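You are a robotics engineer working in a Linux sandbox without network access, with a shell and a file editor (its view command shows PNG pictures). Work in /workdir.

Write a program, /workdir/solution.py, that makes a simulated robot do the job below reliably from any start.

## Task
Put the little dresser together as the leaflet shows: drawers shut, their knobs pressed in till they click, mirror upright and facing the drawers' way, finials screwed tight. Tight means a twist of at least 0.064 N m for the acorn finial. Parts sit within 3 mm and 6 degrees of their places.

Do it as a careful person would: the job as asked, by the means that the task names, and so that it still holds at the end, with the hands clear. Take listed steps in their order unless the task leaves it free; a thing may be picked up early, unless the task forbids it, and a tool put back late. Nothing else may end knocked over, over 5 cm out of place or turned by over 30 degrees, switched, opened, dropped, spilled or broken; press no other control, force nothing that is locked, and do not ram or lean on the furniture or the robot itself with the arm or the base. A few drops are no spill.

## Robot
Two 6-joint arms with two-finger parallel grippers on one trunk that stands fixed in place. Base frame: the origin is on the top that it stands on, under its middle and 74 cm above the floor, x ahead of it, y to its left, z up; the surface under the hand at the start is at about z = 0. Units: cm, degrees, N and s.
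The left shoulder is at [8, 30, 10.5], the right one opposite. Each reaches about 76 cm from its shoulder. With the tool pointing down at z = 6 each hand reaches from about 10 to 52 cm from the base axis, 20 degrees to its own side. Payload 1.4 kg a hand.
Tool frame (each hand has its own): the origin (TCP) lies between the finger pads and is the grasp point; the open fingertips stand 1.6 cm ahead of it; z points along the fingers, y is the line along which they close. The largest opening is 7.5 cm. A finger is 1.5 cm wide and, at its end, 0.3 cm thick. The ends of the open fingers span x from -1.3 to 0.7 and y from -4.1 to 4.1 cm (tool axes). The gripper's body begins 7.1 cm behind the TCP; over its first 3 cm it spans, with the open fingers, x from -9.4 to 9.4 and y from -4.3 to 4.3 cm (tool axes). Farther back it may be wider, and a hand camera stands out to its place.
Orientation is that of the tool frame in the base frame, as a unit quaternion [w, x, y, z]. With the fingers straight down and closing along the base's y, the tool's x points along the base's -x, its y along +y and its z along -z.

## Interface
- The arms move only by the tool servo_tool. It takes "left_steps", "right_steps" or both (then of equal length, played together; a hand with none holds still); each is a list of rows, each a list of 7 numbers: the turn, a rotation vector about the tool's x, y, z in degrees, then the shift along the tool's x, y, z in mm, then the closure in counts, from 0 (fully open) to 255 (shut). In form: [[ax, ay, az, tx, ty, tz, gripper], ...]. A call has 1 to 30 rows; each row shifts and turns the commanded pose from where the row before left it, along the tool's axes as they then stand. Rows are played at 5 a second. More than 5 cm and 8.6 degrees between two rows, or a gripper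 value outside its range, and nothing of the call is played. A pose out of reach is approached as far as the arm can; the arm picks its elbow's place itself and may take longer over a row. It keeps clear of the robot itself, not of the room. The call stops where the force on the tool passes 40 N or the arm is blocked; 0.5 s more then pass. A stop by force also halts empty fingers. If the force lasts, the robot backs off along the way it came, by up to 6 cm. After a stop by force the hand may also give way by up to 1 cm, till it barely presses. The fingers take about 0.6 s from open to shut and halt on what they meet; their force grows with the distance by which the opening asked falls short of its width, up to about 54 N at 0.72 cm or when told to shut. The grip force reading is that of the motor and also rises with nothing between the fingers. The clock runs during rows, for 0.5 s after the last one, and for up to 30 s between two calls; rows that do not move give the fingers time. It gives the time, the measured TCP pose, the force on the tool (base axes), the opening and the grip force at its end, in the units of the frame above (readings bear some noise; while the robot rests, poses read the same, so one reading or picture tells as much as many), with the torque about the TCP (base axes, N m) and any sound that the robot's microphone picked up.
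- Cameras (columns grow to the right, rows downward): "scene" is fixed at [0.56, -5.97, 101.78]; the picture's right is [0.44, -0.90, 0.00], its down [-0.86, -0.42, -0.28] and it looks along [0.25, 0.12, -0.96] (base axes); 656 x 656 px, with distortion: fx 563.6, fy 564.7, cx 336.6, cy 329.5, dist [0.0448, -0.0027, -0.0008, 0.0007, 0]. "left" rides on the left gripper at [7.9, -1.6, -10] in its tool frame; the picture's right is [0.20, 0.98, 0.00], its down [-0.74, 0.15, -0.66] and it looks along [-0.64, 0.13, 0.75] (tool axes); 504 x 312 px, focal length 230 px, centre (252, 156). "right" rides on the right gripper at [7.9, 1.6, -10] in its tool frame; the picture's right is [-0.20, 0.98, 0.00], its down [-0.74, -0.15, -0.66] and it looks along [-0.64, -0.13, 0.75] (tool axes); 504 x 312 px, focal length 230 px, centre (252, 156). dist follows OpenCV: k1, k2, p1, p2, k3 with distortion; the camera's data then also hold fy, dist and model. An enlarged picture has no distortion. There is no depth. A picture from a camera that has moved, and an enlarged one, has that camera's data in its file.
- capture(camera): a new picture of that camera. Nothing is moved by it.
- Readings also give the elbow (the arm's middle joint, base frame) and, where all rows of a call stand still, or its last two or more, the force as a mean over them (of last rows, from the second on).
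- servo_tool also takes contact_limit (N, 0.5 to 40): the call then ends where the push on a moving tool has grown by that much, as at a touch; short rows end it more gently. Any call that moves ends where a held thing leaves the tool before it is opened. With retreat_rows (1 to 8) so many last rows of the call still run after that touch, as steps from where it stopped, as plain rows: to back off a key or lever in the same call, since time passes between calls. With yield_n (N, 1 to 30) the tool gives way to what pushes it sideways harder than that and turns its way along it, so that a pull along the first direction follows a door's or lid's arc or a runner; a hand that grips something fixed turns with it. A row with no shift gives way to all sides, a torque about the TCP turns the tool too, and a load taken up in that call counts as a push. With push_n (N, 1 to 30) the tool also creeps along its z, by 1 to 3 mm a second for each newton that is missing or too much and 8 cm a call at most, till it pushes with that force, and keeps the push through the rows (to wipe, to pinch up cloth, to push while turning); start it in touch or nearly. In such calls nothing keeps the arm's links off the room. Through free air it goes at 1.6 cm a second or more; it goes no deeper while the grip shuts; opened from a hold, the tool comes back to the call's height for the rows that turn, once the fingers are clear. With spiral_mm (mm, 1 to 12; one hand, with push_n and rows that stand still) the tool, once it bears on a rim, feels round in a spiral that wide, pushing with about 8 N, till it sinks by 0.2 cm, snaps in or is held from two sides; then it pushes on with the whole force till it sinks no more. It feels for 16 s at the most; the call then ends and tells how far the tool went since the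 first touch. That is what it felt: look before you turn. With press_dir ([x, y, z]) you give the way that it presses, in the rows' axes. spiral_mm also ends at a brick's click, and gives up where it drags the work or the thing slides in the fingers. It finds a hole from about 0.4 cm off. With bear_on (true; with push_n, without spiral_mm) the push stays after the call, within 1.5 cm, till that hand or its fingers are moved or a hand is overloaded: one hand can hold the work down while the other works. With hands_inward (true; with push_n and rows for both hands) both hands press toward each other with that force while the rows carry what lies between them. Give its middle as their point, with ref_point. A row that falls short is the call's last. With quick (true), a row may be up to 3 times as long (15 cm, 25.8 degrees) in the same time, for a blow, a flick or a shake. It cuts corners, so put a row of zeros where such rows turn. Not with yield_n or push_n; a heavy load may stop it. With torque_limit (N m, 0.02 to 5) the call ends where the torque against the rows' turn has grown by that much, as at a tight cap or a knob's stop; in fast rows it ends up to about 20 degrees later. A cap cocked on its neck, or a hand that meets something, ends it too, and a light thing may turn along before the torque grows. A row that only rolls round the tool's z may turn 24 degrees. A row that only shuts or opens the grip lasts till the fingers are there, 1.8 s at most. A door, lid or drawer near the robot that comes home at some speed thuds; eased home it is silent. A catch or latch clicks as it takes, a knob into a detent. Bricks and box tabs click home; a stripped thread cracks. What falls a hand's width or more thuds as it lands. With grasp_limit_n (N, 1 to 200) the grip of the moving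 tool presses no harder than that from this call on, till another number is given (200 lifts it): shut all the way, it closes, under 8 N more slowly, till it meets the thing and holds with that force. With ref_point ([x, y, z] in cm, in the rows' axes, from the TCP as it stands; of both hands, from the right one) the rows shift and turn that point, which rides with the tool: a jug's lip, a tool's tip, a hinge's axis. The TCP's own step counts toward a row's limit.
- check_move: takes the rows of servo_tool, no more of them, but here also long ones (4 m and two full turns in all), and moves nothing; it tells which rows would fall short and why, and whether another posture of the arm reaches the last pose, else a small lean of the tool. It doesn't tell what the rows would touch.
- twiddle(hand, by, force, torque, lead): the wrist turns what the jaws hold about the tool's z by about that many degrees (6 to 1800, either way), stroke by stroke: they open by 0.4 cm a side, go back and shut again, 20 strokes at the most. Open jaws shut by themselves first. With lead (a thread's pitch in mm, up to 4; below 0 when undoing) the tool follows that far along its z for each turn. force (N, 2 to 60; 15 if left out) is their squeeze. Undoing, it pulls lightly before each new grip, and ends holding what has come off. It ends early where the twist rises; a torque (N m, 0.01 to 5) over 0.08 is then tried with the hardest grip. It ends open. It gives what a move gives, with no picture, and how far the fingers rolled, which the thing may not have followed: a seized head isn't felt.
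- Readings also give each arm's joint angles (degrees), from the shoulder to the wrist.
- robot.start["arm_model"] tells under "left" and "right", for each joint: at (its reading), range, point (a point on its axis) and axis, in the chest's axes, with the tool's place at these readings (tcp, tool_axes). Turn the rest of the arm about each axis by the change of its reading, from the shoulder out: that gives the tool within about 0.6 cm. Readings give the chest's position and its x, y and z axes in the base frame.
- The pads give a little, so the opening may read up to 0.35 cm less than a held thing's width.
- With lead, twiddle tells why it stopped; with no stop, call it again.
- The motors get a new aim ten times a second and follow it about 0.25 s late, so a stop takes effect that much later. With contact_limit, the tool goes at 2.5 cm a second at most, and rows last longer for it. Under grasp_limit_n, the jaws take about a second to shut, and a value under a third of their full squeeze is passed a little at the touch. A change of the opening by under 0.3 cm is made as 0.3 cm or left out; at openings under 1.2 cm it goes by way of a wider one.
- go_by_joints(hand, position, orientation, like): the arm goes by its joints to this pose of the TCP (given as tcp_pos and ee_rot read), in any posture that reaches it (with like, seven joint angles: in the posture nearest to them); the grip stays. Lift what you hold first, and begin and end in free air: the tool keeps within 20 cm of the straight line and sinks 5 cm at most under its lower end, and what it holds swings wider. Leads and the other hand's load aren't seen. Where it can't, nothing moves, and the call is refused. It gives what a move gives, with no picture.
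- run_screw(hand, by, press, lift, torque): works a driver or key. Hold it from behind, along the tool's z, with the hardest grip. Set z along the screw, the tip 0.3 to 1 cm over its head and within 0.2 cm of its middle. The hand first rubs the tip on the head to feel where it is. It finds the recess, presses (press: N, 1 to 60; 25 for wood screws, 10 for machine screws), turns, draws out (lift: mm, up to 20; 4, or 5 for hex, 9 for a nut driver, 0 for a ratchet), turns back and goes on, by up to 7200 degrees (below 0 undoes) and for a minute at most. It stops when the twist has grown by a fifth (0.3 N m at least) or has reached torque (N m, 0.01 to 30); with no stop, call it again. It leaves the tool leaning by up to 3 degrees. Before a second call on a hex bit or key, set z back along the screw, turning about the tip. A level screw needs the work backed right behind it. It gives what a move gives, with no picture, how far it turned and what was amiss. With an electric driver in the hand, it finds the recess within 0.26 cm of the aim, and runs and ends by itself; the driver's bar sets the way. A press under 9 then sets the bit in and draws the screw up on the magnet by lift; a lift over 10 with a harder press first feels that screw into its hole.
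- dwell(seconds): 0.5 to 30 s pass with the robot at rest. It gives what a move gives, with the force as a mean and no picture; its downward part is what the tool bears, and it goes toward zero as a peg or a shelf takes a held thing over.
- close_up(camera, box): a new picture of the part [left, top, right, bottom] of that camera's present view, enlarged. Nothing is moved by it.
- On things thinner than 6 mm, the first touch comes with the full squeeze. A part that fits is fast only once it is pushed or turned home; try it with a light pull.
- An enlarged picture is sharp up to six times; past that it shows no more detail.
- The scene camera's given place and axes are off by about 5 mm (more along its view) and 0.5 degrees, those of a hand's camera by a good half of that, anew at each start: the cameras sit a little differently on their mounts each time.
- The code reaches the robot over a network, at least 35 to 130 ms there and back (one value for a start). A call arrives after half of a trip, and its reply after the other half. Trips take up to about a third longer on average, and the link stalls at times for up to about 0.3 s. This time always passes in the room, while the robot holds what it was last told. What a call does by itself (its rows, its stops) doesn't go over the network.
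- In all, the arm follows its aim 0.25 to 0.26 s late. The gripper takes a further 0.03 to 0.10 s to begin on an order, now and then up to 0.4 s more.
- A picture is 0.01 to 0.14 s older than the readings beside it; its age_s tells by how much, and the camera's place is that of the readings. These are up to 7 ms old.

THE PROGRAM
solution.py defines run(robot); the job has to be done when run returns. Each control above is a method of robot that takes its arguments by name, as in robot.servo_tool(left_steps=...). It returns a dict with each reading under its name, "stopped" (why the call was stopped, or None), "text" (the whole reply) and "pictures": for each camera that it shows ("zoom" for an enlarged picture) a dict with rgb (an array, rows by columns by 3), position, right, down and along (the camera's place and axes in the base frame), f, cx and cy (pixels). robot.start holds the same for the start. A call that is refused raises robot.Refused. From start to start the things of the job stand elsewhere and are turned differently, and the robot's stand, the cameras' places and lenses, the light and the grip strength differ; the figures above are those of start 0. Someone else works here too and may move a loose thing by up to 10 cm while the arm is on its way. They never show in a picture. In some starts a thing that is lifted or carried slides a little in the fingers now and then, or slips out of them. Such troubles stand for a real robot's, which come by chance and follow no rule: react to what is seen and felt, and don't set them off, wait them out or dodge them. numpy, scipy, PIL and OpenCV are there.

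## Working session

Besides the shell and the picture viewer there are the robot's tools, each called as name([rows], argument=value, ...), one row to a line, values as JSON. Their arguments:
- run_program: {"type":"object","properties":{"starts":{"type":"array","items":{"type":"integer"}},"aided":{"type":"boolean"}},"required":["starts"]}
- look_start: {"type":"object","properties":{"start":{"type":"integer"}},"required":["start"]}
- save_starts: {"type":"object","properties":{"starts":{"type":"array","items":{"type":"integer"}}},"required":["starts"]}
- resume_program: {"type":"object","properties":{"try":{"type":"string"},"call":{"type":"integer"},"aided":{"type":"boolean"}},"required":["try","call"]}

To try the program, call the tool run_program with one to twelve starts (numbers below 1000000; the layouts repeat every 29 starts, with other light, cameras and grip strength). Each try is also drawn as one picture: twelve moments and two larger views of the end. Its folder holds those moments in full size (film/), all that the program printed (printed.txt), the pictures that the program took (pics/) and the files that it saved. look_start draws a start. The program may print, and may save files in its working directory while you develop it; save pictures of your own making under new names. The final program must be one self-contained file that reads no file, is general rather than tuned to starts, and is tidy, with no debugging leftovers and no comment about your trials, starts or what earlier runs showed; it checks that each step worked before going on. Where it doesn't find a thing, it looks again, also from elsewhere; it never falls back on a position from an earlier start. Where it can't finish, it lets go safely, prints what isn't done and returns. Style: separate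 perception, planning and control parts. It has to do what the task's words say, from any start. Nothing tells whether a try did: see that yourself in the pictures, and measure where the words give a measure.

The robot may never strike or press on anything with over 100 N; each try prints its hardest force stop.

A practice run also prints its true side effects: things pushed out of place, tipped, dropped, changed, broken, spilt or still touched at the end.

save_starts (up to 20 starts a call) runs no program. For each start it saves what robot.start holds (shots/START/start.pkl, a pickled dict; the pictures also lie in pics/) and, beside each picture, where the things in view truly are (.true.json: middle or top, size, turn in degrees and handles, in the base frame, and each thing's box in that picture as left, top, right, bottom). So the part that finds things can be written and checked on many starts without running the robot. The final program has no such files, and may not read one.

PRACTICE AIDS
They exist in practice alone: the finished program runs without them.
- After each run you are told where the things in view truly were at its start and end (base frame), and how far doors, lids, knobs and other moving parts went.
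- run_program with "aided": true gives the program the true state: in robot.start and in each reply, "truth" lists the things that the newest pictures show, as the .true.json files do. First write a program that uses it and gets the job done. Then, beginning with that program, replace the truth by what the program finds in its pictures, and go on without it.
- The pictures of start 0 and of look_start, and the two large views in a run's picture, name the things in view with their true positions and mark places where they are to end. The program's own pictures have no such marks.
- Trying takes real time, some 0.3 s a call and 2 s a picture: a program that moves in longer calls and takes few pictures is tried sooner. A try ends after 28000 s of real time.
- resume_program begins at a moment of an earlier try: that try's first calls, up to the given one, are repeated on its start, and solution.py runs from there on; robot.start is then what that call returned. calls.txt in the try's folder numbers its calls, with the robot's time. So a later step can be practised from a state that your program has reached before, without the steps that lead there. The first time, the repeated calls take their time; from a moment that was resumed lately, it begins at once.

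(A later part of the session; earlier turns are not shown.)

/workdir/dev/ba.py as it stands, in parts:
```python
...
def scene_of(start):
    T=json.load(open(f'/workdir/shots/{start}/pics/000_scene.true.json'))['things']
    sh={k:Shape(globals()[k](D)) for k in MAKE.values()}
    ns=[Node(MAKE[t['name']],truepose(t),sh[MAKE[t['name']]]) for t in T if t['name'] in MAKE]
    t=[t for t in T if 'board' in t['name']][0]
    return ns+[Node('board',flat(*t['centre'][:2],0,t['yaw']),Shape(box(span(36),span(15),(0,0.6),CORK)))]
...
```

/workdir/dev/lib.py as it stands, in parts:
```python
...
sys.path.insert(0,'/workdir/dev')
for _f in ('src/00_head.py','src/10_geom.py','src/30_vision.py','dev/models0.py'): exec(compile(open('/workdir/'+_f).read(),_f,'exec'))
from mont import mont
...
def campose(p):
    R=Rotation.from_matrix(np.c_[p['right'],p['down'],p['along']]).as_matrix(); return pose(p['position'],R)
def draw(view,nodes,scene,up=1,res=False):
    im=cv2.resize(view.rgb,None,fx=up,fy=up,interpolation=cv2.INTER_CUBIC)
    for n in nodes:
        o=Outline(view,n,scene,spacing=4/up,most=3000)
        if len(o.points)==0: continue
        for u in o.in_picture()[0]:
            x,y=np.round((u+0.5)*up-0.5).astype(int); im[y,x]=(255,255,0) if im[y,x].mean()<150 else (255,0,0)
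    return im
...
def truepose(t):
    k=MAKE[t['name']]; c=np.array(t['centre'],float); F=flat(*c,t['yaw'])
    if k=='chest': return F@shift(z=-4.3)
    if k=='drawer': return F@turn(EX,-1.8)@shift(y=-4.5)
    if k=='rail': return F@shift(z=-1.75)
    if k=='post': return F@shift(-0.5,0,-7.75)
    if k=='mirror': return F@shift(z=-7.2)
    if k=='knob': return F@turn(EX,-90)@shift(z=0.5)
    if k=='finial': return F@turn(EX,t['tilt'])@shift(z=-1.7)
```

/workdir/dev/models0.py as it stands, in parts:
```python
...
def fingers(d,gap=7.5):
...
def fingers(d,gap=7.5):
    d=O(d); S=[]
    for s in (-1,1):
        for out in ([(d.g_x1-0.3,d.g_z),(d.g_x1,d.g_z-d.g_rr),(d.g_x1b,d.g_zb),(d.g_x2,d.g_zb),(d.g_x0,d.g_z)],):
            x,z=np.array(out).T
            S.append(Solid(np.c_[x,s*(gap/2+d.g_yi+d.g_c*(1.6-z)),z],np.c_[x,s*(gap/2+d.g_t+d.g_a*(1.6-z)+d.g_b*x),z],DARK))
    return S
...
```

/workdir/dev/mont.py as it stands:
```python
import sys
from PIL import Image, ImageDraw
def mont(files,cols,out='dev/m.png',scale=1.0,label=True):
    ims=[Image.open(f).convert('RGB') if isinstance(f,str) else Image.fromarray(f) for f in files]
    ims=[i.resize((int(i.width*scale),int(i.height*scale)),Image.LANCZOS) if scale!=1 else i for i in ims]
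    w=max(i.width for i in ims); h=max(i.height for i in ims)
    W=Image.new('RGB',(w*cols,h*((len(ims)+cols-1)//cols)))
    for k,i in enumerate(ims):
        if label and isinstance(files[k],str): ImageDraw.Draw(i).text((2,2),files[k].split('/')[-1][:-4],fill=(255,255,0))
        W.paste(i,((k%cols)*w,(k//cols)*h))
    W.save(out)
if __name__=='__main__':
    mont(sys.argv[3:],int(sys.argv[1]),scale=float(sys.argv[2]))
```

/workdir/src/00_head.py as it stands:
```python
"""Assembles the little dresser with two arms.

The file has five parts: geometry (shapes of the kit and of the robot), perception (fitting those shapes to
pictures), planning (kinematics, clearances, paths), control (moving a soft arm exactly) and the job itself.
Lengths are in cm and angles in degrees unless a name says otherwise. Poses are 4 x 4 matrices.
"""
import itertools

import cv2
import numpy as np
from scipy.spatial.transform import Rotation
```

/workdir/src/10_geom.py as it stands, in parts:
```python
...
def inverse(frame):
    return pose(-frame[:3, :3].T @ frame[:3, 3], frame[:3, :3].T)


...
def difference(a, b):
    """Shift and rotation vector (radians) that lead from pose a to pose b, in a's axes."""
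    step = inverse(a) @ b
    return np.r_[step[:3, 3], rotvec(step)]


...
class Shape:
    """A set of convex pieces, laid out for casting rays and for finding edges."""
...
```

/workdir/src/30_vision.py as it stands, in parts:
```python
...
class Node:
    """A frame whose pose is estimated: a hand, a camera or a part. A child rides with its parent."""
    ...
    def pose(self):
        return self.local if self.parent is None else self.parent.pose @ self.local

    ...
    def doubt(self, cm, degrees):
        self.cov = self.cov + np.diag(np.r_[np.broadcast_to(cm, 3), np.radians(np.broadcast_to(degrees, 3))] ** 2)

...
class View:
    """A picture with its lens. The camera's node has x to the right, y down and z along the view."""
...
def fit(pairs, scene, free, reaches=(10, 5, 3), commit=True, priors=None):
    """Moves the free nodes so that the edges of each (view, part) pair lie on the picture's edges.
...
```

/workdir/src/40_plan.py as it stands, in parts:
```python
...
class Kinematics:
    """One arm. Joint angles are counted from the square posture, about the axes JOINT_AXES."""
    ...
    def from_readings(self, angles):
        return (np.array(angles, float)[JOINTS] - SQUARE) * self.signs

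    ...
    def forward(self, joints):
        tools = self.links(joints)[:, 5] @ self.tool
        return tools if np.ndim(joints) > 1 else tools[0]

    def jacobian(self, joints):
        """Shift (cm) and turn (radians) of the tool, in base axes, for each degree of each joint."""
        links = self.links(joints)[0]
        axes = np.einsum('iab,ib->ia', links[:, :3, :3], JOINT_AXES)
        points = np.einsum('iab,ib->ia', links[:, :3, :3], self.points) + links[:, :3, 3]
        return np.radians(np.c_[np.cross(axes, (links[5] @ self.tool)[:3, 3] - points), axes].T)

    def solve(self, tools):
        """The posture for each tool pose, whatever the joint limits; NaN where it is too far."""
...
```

run_program(starts=[0,16])

```text
start 0: the program ran to its end; ended at 181 s after 244 calls; force stops 0; side effects: none; picture: runs/008_start0/film.png
truly, at the start (base frame, cm): little teal chest middle [26.8, 3.8, 4.9], turned -90.0 degrees; little drawer middle [21.5, 24.2, 2.8], turned -90.0 degrees; little drawer middle [35.0, 24.3, 2.8], turned -90.0 degrees; scalloped rail middle [26.4, -19.7, 2.4], turned -90.0 degrees; mirror post middle [19.3, -14.3, 8.4], turned -90.0 degrees; mirror post middle [19.4, -20.3, 8.4], turned 90.0 degrees; arched mirror middle [34.4, -19.7, 7.8], turned -90.0 degrees; brass drawer knob middle [20.7, 35.3, 2.4], turned -90.0 degrees; brass drawer knob middle [28.7, 35.3, 2.4], turned -90.0 degrees; acorn finial middle [16.5, -26.1, 1.8], turned 158.0 degrees; acorn finial middle [29.7, -29.8, 1.8], turned 124.0 degrees; yellow t-shirt middle [58.9, 20.6, 3.5], its own corners (two of the hem, then the upper outer ends) [[61.3, 14.6, 0.1], [56.6, 19.7, 0.1], [60.0, 31.2, 0.1], [62.8, 23.0, 0.1]], the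 middle of its top edge [61.0, 22.2, 7.7], 17% lying open; dresser leaflet middle [58.4, -11.0, 13.3], turned -90.0 degrees; dresser project board middle [28.7, 3.8, 1.4], turned -90.0 degrees
truly, at the end (base frame, cm): little teal chest middle [26.8, 3.8, 4.9], turned -90.0 degrees; little drawer middle [21.5, 24.2, 2.8], turned -90.0 degrees; little drawer middle [35.0, 24.3, 2.8], turned -90.0 degrees; scalloped rail middle [26.4, -19.7, 2.4], turned -90.0 degrees; mirror post middle [19.3, -14.3, 8.4], turned -90.0 degrees; mirror post middle [19.4, -20.3, 8.4], turned 90.0 degrees; arched mirror middle [34.4, -19.7, 7.8], turned -90.0 degrees; acorn finial middle [16.5, -26.1, 1.8], turned 158.0 degrees; acorn finial middle [29.7, -29.8, 1.8], turned 124.0 degrees; dresser project board middle [28.7, 3.8, 1.4], turned -90.0 degrees; dresser leaflet middle [58.4, -11.0, 13.3], turned -90.0 degrees; yellow t-shirt middle [58.9, 20.6, 3.5], its own corners (two of the hem, then the upper outer ends) [[61.3, 14.6, 0.1], [56.6, 19.7, 0.1], [60.0, 31.2, 0.1], [62.8, 23.0, 0.1]], the middle of its top edge [61.0, 22.2, 7.7], 17% lying open

start 16: the program ran to its end; ended at 181 s after 244 calls; force stops 0; side effects: none; picture: runs/008_start16/film.png
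truly, at the start (base frame, cm): little teal chest middle [28.2, 5.5, 4.9], turned -90.0 degrees; little drawer middle [22.9, 26.0, 2.8], turned -90.0 degrees; little drawer middle [36.4, 26.0, 2.8], turned -90.0 degrees; scalloped rail middle [27.5, -18.0, 2.4], turned -90.0 degrees; mirror post middle [20.5, -12.5, 8.4], turned -90.0 degrees; mirror post middle [20.5, -18.5, 8.4], turned 90.0 degrees; arched mirror middle [35.5, -18.0, 7.8], turned -90.0 degrees; brass drawer knob middle [22.3, 37.0, 2.4], turned -90.0 degrees; brass drawer knob middle [30.3, 37.0, 2.4], turned -90.0 degrees; acorn finial middle [15.1, -27.5, 1.7], turned -176.0 degrees; yellow t-shirt middle [58.9, 20.6, 3.5], its own corners (two of the hem, then the upper outer ends) [[61.3, 14.6, 0.1], [56.6, 19.7, 0.1], [60.0, 31.2, 0.1], [62.8, 23.0, 0.1]], the middle of its top edge [61.0, 22.2, 7.7], 17% lying open; dresser leaflet middle [57.9, -13.0, 13.3], turned -93.0 degrees; dresser project board middle [30.0, 5.5, 1.4], turned -90.0 degrees
truly, at the end (base frame, cm): little teal chest middle [28.2, 5.5, 4.9], turned -90.0 degrees; little drawer middle [22.9, 26.0, 2.8], turned -90.0 degrees; little drawer middle [36.4, 26.0, 2.8], turned -90.0 degrees; scalloped rail middle [27.5, -18.0, 2.4], turned -90.0 degrees; mirror post middle [20.5, -12.5, 8.4], turned -90.0 degrees; mirror post middle [20.5, -18.5, 8.4], turned 90.0 degrees; arched mirror middle [35.5, -18.0, 7.8], turned -90.0 degrees; acorn finial middle [15.1, -27.5, 1.7], turned -176.0 degrees; dresser project board middle [30.0, 5.5, 1.4], turned -90.0 degrees; dresser leaflet middle [57.9, -13.0, 13.3], turned -93.0 degrees; yellow t-shirt middle [58.9, 20.6, 3.5], its own corners (two of the hem, then the upper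 outer ends) [[61.3, 14.6, 0.1], [56.6, 19.7, 0.1], [60.0, 31.2, 0.1], [62.8, 23.0, 0.1]], the middle of its top edge [61.0, 22.2, 7.7], 17% lying open
```

```bash
ls /workdir/runs
```

```text
002_start1
003_start0
004_start19
005_start0
006_start19
007_start0
007_start17
007_start19
008_start0
008_start16
```

```bash
cd /workdir; sed -i "s#'src/30_vision.py',#'src/30_vision.py','src/40_plan.py',#" dev/lib.py; cat > dev/t4.py <<'EOF'
from ba import *
def quat(q): return Rotation.from_quat(q[1:]+q[:1]).as_matrix()
for st in (0,16):
    LOG,S=pickle.load(open(f'runs/008_start{st}/log.pkl','rb')); side='left'
    k=Kinematics(S['arm_model'][side],np.array(S['chest position']))
    M=inverse(pose(S['left_tcp_pos'],quat(S['left_ee_rot'])))@campose(S['pictures'][side])
    n=Node('f',np.eye(4),Shape(fingers(D))); c=Node('c',M); c.doubt(0.2,0.3); v=View(S['pictures'][side],c); v.size=np.array([504,225])
    fit([(v,n)],[n],[c],reaches=(12,8,4,3)); M=c.local
    sc=scene_of(st); out=[]; err=np.eye(4)
    for e in LOG[1:]:
        r=e['r']; q=k.from_readings(r['left_joint angles']); T=k.forward(q)
        h=Node('h',T@err,Shape(fingers(D))); h.doubt(0.7,3); c=Node('c',M,parent=h); v=View(e['pic'],c)
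        s=fit([(v,n) for n in sc if n.name in('chest','drawer')],sc+[h],[h],reaches=(25,15,8,4,3) if not out or e['tag']=='r' else (8,4,3))
        if e['tag']!='r': err=inverse(T)@h.pose
        J=k.jacobian(q); tau=np.degrees(J.T@np.r_[np.array(r['left_force'])/100,r['left_moment']])
        out.append((e['tag'],e['cmd'],q,k.solve(h.pose),tau,s[sc[0]][0]))
    pickle.dump(out,open(f'dev/j{st}.pkl','wb'))
    print('start',st)
    for j in range(6):
        o=[x for x in out if x[0]==j]; q0=out[0][1][j]
        print('j',j,'cmd ',np.array([x[1][j]-q0 for x in o])); print('    read',np.array([x[2][j]-q0 for x in o])); print('    t-r ',np.array([x[3][j]-x[2][j] for x in o]))
    E=np.array([x[1]-x[2] for x in out]); TA=np.array([x[4] for x in out])
    print('kp Nm/rad',np.array([np.polyfit(np.radians(E[:,j]),TA[:,j],1)[0] for j in range(6)]))
    R=np.array([np.r_[x[2],x[3]-x[2],x[5]] for x in out if x[0]=='r'])
    if st==0: print(R)
    print(R[:,6:].mean(0),R[:,6:].std(0))
EOF
python3 dev/t4.py
```

```text
start 0
j 0 cmd  [ 1.   2.   3.   2.5  2.   1.5  1.   0.5  0.  -1.  -0.5  0.   0.5  1.   1.5  2.   0. ]
    read [ 0.49  1.59  2.39  2.29  2.09  1.89  1.19  0.79  0.19 -0.71 -0.61 -0.41 -0.11  0.29  0.79  1.29  0.09]
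    t-r  [ 0.25  0.17  0.07 -0.3  -0.05 -0.1   0.06  0.07  0.02  0.16  0.03 -0.18 -0.27 -0.27 -0.29 -0.3   0.06]
j 1 cmd  [ 1.   2.   3.   2.5  2.   1.5  1.   0.5  0.  -1.  -0.5  0.   0.5  1.   1.5  2.   0. ]
    read [1.03 1.03 1.83 1.83 1.73 1.73 1.73 1.53 1.53 0.23 0.23 0.23 0.33 0.33 0.33 1.03 0.93]
    t-r  [-1.42 -1.42 -1.58 -1.52 -1.45 -1.35 -1.4  -1.33 -1.38 -1.3  -1.33 -1.42 -1.5  -1.41 -1.4  -1.43 -1.37]
j 2 cmd  [ 1.   2.   3.   2.5  2.   1.5  1.   0.5  0.  -1.  -0.5  0.   0.5  1.   1.5  2.   0. ]
    read [0.83 1.53 2.73 2.83 2.83 2.73 2.13 1.73 1.13 0.23 0.23 0.33 0.33 0.33 0.73 1.83 1.23]
    t-r  [1.24 1.26 0.93 0.87 0.73 1.02 1.11 1.27 1.02 1.36 1.39 1.27 1.29 1.32 1.35 1.36 1.15]
j 3 cmd  [ 1.5   3.    4.5   3.75  3.    2.25  1.5   0.75  0.   -1.5  -0.75  0.    0.75  1.5   2.25  3.    0.  ]
    read [ 0.46  1.86  3.26  3.36  3.26  3.26  2.16  1.66  0.96 -0.84 -0.74 -0.74 -0.34  0.36  1.06  2.26  1.06]
    t-r  [-0.56 -0.66 -0.62 -0.55 -0.35  0.07 -0.28 -0.4  -0.31 -0.43 -0.75 -0.84 -0.75 -0.52 -0.72 -0.57 -0.59]
j 4 cmd  [ 1.5   3.    4.5   3.75  3.    2.25  1.5   0.75  0.   -1.5  -0.75  0.    0.75  1.5   2.25  3.    0.  ]
    read [ 0.76  2.16  3.66  3.76  3.66  3.36  2.56  1.86  1.16 -0.54 -0.44 -0.34 -0.14  0.66  1.46  2.36  1.16]
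    t-r  [1.06 1.07 1.26 1.31 1.43 1.51 1.38 1.33 1.27 1.27 1.05 0.89 0.88 0.94 1.06 1.04 1.31]
j 5 cmd  [ 1.5   3.    4.5   3.75  3.    2.25  1.5   0.75  0.   -1.5  -0.75  0.    0.75  1.5   2.25  3.    0.  ]
    read [ 0.86  2.56  3.86  3.96  3.66  3.16  2.46  1.76  1.16 -0.54 -0.54 -0.54 -0.14  0.66  1.56  1.96  1.06]
    t-r  [2.97 2.93 3.14 3.09 3.03 3.03 3.03 3.04 3.06 3.13 3.05 3.05 2.97 2.96 2.94 3.01 3.08]
kp Nm/rad [-32.86  13.24 -81.82  32.16  -3.04  -4.47]
[[-51.1   23.2  -26.    -8.1   -7.8  -34.3    3.89   7.9  -11.18   8.35  -5.08  -0.92   0.74]
 [-53.7   11.2   -4.2  -10.6   -8.7  -39.1    2.41   5.07  -7.76   7.18  -1.7    0.8    0.68]
 [-47.2   11.    -8.8   -9.2    6.5   62.4   -0.39   0.31  -0.96   0.98   0.96   3.82   0.47]
 [-48.9   17.8  -13.9   -7.9    8.2   34.1    0.06   0.2   -0.78   0.8    0.99   3.87   0.51]
 [-47.8    1.8    0.   -10.5    3.7  -15.3    0.52   1.55  -2.26   1.75   0.4    2.05   0.65]
 [-45.7   13.6   -9.8   -9.5    1.2   49.6   -0.28   0.12  -0.64   0.68   1.4    3.75   0.5 ]
 [-59.   -10.1   12.8  -18.4    7.3  -18.3    1.25   1.29  -2.01   1.65  -0.17   1.65   0.66]
 [-51.8   16.7  -11.7  -11.8   -2.7   15.6    0.15   1.48  -2.37   1.96   0.89   2.47   0.67]
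 [-35.2    4.4    1.5  -10.   -16.2  -19.7   -0.15  -0.64   0.69  -0.65   1.2    3.47   0.51]
 [-40.4   18.9  -19.4   -7.7   -9.9   -5.8    0.95   3.15  -4.54   3.34   0.11   2.1    0.66]
 [-38.8    3.1    1.3   -9.5   -3.7   48.7   -0.06   0.47  -1.09   1.04   0.87   3.42   0.49]
 [-29.5   -3.1   12.5  -27.6   -3.7   31.3    0.49   0.44  -1.54   1.77   0.33   3.54   0.52]
 [-31.4    8.6   -2.1  -12.   -12.6   -7.6   -0.2   -1.1    0.6   -0.23   1.67   3.71   0.51]
 [-61.5  -12.1   16.   -20.7    1.9  -42.6    3.64   1.7   -2.33   1.73  -2.66  -0.32   0.74]
 [-51.8    1.1    2.3  -20.6   -0.2  -47.8    4.66   7.53 -10.22   8.35  -5.45  -0.71   0.82]
 [-49.7   21.8  -19.3  -10.7   -4.1  -24.     3.67   8.79 -12.45   9.78  -5.15  -0.93   0.8 ]
 [-43.7   12.2   -6.9  -15.    -5.3  -13.6    0.51   2.87  -4.45   4.01  -0.04   1.48   0.62]
 [-49.8   18.5  -17.2  -11.2   12.9   16.7    0.68   2.45  -3.83   2.73   0.06   2.4    0.68]]
[ 1.21  2.42 -3.73  3.07 -0.63  1.98  0.62] [1.62 2.91 3.91 3.09 2.3  1.69 0.11]
start 16
j 0 cmd  [ 1.   2.   3.   2.5  2.   1.5  1.   0.5  0.  -1.  -0.5  0.   0.5  1.   1.5  2.   0. ]
    read [ 0.64  1.64  2.74  2.64  2.44  2.04  1.44  1.04  0.44 -0.56 -0.56 -0.26  0.04  0.54  1.24  1.64  0.44]
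    t-r  [-0.27 -0.24 -0.3  -0.19 -0.01  0.03  0.02  0.04  0.13  0.12  0.1  -0.15 -0.26 -0.25 -0.32 -0.23  0.08]
j 1 cmd  [ 1.   2.   3.   2.5  2.   1.5  1.   0.5  0.  -1.  -0.5  0.   0.5  1.   1.5  2.   0. ]
    read [0.73 0.73 1.73 1.73 1.73 1.73 1.73 1.63 1.43 0.03 0.13 0.13 0.13 0.13 0.13 0.63 0.53]
    t-r  [-0.65 -0.68 -0.72 -0.72 -0.6  -0.6  -0.68 -0.55 -0.62 -0.7  -0.87 -0.93 -0.84 -0.83 -0.84 -0.87 -0.73]
j 2 cmd  [ 1.   2.   3.   2.5  2.   1.5  1.   0.5  0.  -1.  -0.5  0.   0.5  1.   1.5  2.   0. ]
    read [0.07 1.07 2.27 2.27 2.27 2.27 1.97 1.67 1.47 0.17 0.17 0.17 0.17 0.27 0.77 1.37 1.27]
    t-r  [0.48 0.27 0.23 0.23 0.33 0.25 0.28 0.16 0.25 0.41 0.44 0.45 0.36 0.34 0.23 0.12 0.17]
j 3 cmd  [ 1.5   3.    4.5   3.75  3.    2.25  1.5   0.75  0.   -1.5  -0.75  0.    0.75  1.5   2.25  3.    0.  ]
    read [ 0.9  2.5  3.8  3.8  3.7  3.6  2.8  1.8  0.9 -0.4 -0.4 -0.4  0.1  1.2  1.6  2.4  0.9]
    t-r  [-0.18 -0.24 -0.16 -0.1   0.04 -0.02 -0.14 -0.06 -0.22 -0.32 -0.32 -0.34 -0.4  -0.36 -0.31 -0.22 -0.15]
j 4 cmd  [ 1.5   3.    4.5   3.75  3.    2.25  1.5   0.75  0.   -1.5  -0.75  0.    0.75  1.5   2.25  3.    0.  ]
    read [ 0.65  2.05  3.75  3.75  3.65  2.75  2.25  1.25  0.95 -0.85 -0.85 -0.75  0.15  0.55  1.45  2.25  0.55]
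    t-r  [0.18 0.23 0.2  0.28 0.42 0.47 0.47 0.37 0.35 0.39 0.27 0.16 0.16 0.15 0.18 0.26 0.38]
j 5 cmd  [ 1.5   3.    4.5   3.75  3.    2.25  1.5   0.75  0.   -1.5  -0.75  0.    0.75  1.5   2.25  3.    0.  ]
    read [ 0.61  2.11  3.61  3.71  3.61  3.11  2.71  1.61  1.11 -0.39 -0.49 -0.39  0.11  1.01  1.51  2.41  1.01]
    t-r  [0.17 0.16 0.28 0.22 0.36 0.4  0.33 0.37 0.37 0.37 0.38 0.29 0.2  0.24 0.24 0.26 0.36]
kp Nm/rad [-34.86  13.74 -91.08  45.89  -0.93  -4.35]
[ 1.54  3.2  -4.8   3.62 -1.77 -1.15  0.65] [1.79 2.84 4.13 3.44 2.34 2.01 0.09]
```

```bash
cd /workdir; sed -i "s/shift(y=-4.5)/shift(y=-4.3)/" dev/lib.py; cat > dev/t5.py <<'EOF'
from ba import *
def quat(q): return Rotation.from_quat(q[1:]+q[:1]).as_matrix()
st=0
LOG,S=pickle.load(open(f'runs/008_start{st}/log.pkl','rb')); side='left'
k=Kinematics(S['arm_model'][side],np.array(S['chest position']))
M=inverse(pose(S['left_tcp_pos'],quat(S['left_ee_rot'])))@campose(S['pictures'][side])
n=Node('f',np.eye(4),Shape(fingers(D))); c=Node('c',M); c.doubt(0.2,0.3); v=View(S['pictures'][side],c); v.size=np.array([504,225])
fit([(v,n)],[n],[c],reaches=(12,8,4,3)); M=c.local
sc=scene_of(st); ims=[]
R=[e for e in LOG if e['tag']=='r']
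for e in (R[0],R[2],R[14],R[15]):
        r=e['r']; q=k.from_readings(r['left_joint angles']); T=k.forward(q)
        h=Node('h',T,Shape(fingers(D))); h.doubt(0.7,3); c=Node('c',M,parent=h); v=View(e['pic'],c)
        s=fit([(v,n) for n in sc if n.name in('chest','drawer')],sc+[h],[h],reaches=(25,15,8,4,3))
        print(difference(T,h.pose)*[1,1,1,57,57,57],s)
        ims.append(draw(v,sc[:3],sc+[h],up=1.5))
mont(ims,2)
EOF
python3 dev/t5.py
```

```text
[-0.13  1.13 -0.02  4.88  3.   -3.34] {<lib.Node object at 0x7fd4c0f08410>: (np.float64(0.7259386999950637), 210)}
[-0.07 -0.21 -0.19 -0.5  -1.12 -3.09] {<lib.Node object at 0x7fd4c0f08410>: (np.float64(0.5321926521753151), 450), <lib.Node object at 0x7fd4c5242ea0>: (np.float64(0.8522236534640226), 224), <lib.Node object at 0x7fd4c5242fd0>: (np.float64(0.7696409690228097), 124)}
[ 0.27  1.26 -0.16  6.7   0.58 -3.97] {<lib.Node object at 0x7fd4c0f08410>: (np.float64(0.8242229462892203), 215)}
[-0.27  1.12  0.06  6.79  3.3  -3.43] {<lib.Node object at 0x7fd4c0f08410>: (np.float64(0.799537978677276), 273)}
```

View /workdir/dev/m.png

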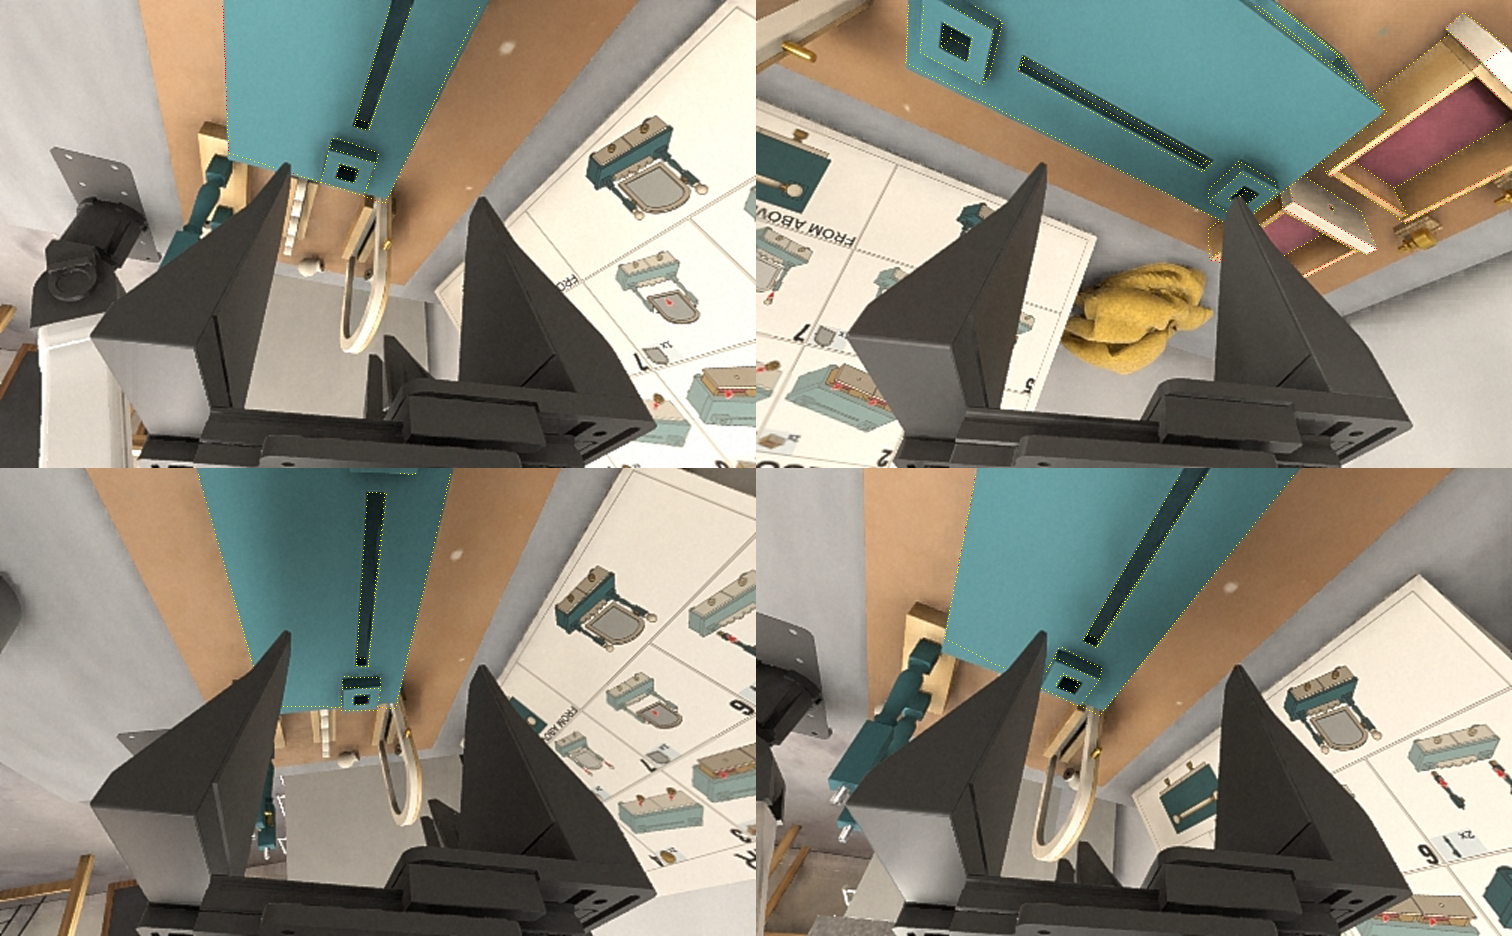

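```bash
cd /workdir; ls -la . src dev runs | head -120
```

```text
.:
total 60
drwxr-xr-x  8 agent agent  4096 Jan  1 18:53 .
drwxr-xr-x 22 root  root   4096 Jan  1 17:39 ..
drwxr-xr-x  2 agent agent  4096 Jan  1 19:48 dev
drwxr-xr-x  2 agent agent  4096 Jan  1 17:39 pics
drwxr-xr-x 12 agent agent  4096 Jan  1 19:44 runs
drwxr-xr-x 22 agent agent  4096 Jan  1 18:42 shots
-rw-r--r--  1 agent agent 22364 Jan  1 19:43 solution.py
drwxr-xr-x  2 agent agent  4096 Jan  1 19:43 src
drwxr-xr-x  3 agent agent  4096 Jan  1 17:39 start0

dev:
total 1888
drwxr-xr-x 2 agent agent    4096 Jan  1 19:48 .
drwxr-xr-x 8 agent agent    4096 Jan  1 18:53 ..
-rw-r--r-- 1 agent agent    2573 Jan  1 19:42 D.json
-rw-r--r-- 1 agent agent    2924 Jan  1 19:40 ba.py
-rw-r--r-- 1 agent agent    1932 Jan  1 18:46 base.py
-rw-r--r-- 1 agent agent     327 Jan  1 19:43 build.py
-rw-r--r-- 1 agent agent    1436 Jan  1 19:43 e1.py
-rw-r--r-- 1 agent agent   40877 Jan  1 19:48 j0.pkl
-rw-r--r-- 1 agent agent   40877 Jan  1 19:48 j16.pkl
-rw-r--r-- 1 agent agent    1935 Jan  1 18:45 kin.py
-rw-r--r-- 1 agent agent    1527 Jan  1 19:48 lib.py
-rw-r--r-- 1 agent agent 1778526 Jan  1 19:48 m.png
-rw-r--r-- 1 agent agent    5912 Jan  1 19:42 models0.py
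-rw-r--r-- 1 agent agent     735 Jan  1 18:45 mont.py
-rw-r--r-- 1 agent agent     641 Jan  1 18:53 t1.py
-rw-r--r-- 1 agent agent    1747 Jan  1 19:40 t2.py
-rw-r--r-- 1 agent agent    1363 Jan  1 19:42 t3.py
-rw-r--r-- 1 agent agent    1763 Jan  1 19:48 t4.py
-rw-r--r-- 1 agent agent     979 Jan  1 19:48 t5.py

runs:
total 48
drwxr-xr-x 12 agent agent 4096 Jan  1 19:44 .
drwxr-xr-x  8 agent agent 4096 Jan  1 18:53 ..
drwxr-xr-x  3 agent agent 4096 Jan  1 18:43 002_start1
drwxr-xr-x  4 agent agent 4096 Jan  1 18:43 003_start0
drwxr-xr-x  4 agent agent 4096 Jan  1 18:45 004_start19
drwxr-xr-x  4 agent agent 4096 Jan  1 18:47 005_start0
drwxr-xr-x  4 agent agent 4096 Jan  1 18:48 006_start19
drwxr-xr-x  4 agent agent 4096 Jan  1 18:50 007_start0
drwxr-xr-x  4 agent agent 4096 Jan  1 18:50 007_start17
drwxr-xr-x  4 agent agent 4096 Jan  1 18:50 007_start19
drwxr-xr-x  4 agent agent 4096 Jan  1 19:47 008_start0
drwxr-xr-x  4 agent agent 4096 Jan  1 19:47 008_start16

src:
total 52
drwxr-xr-x 2 agent agent  4096 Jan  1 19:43 .
drwxr-xr-x 8 agent agent  4096 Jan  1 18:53 ..
-rw-r--r-- 1 agent agent   459 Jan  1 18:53 00_head.py
-rw-r--r-- 1 agent agent  6898 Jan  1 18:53 10_geom.py
-rw-r--r-- 1 agent agent 13392 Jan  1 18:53 30_vision.py
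-rw-r--r-- 1 agent agent 13571 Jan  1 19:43 40_plan.py
```

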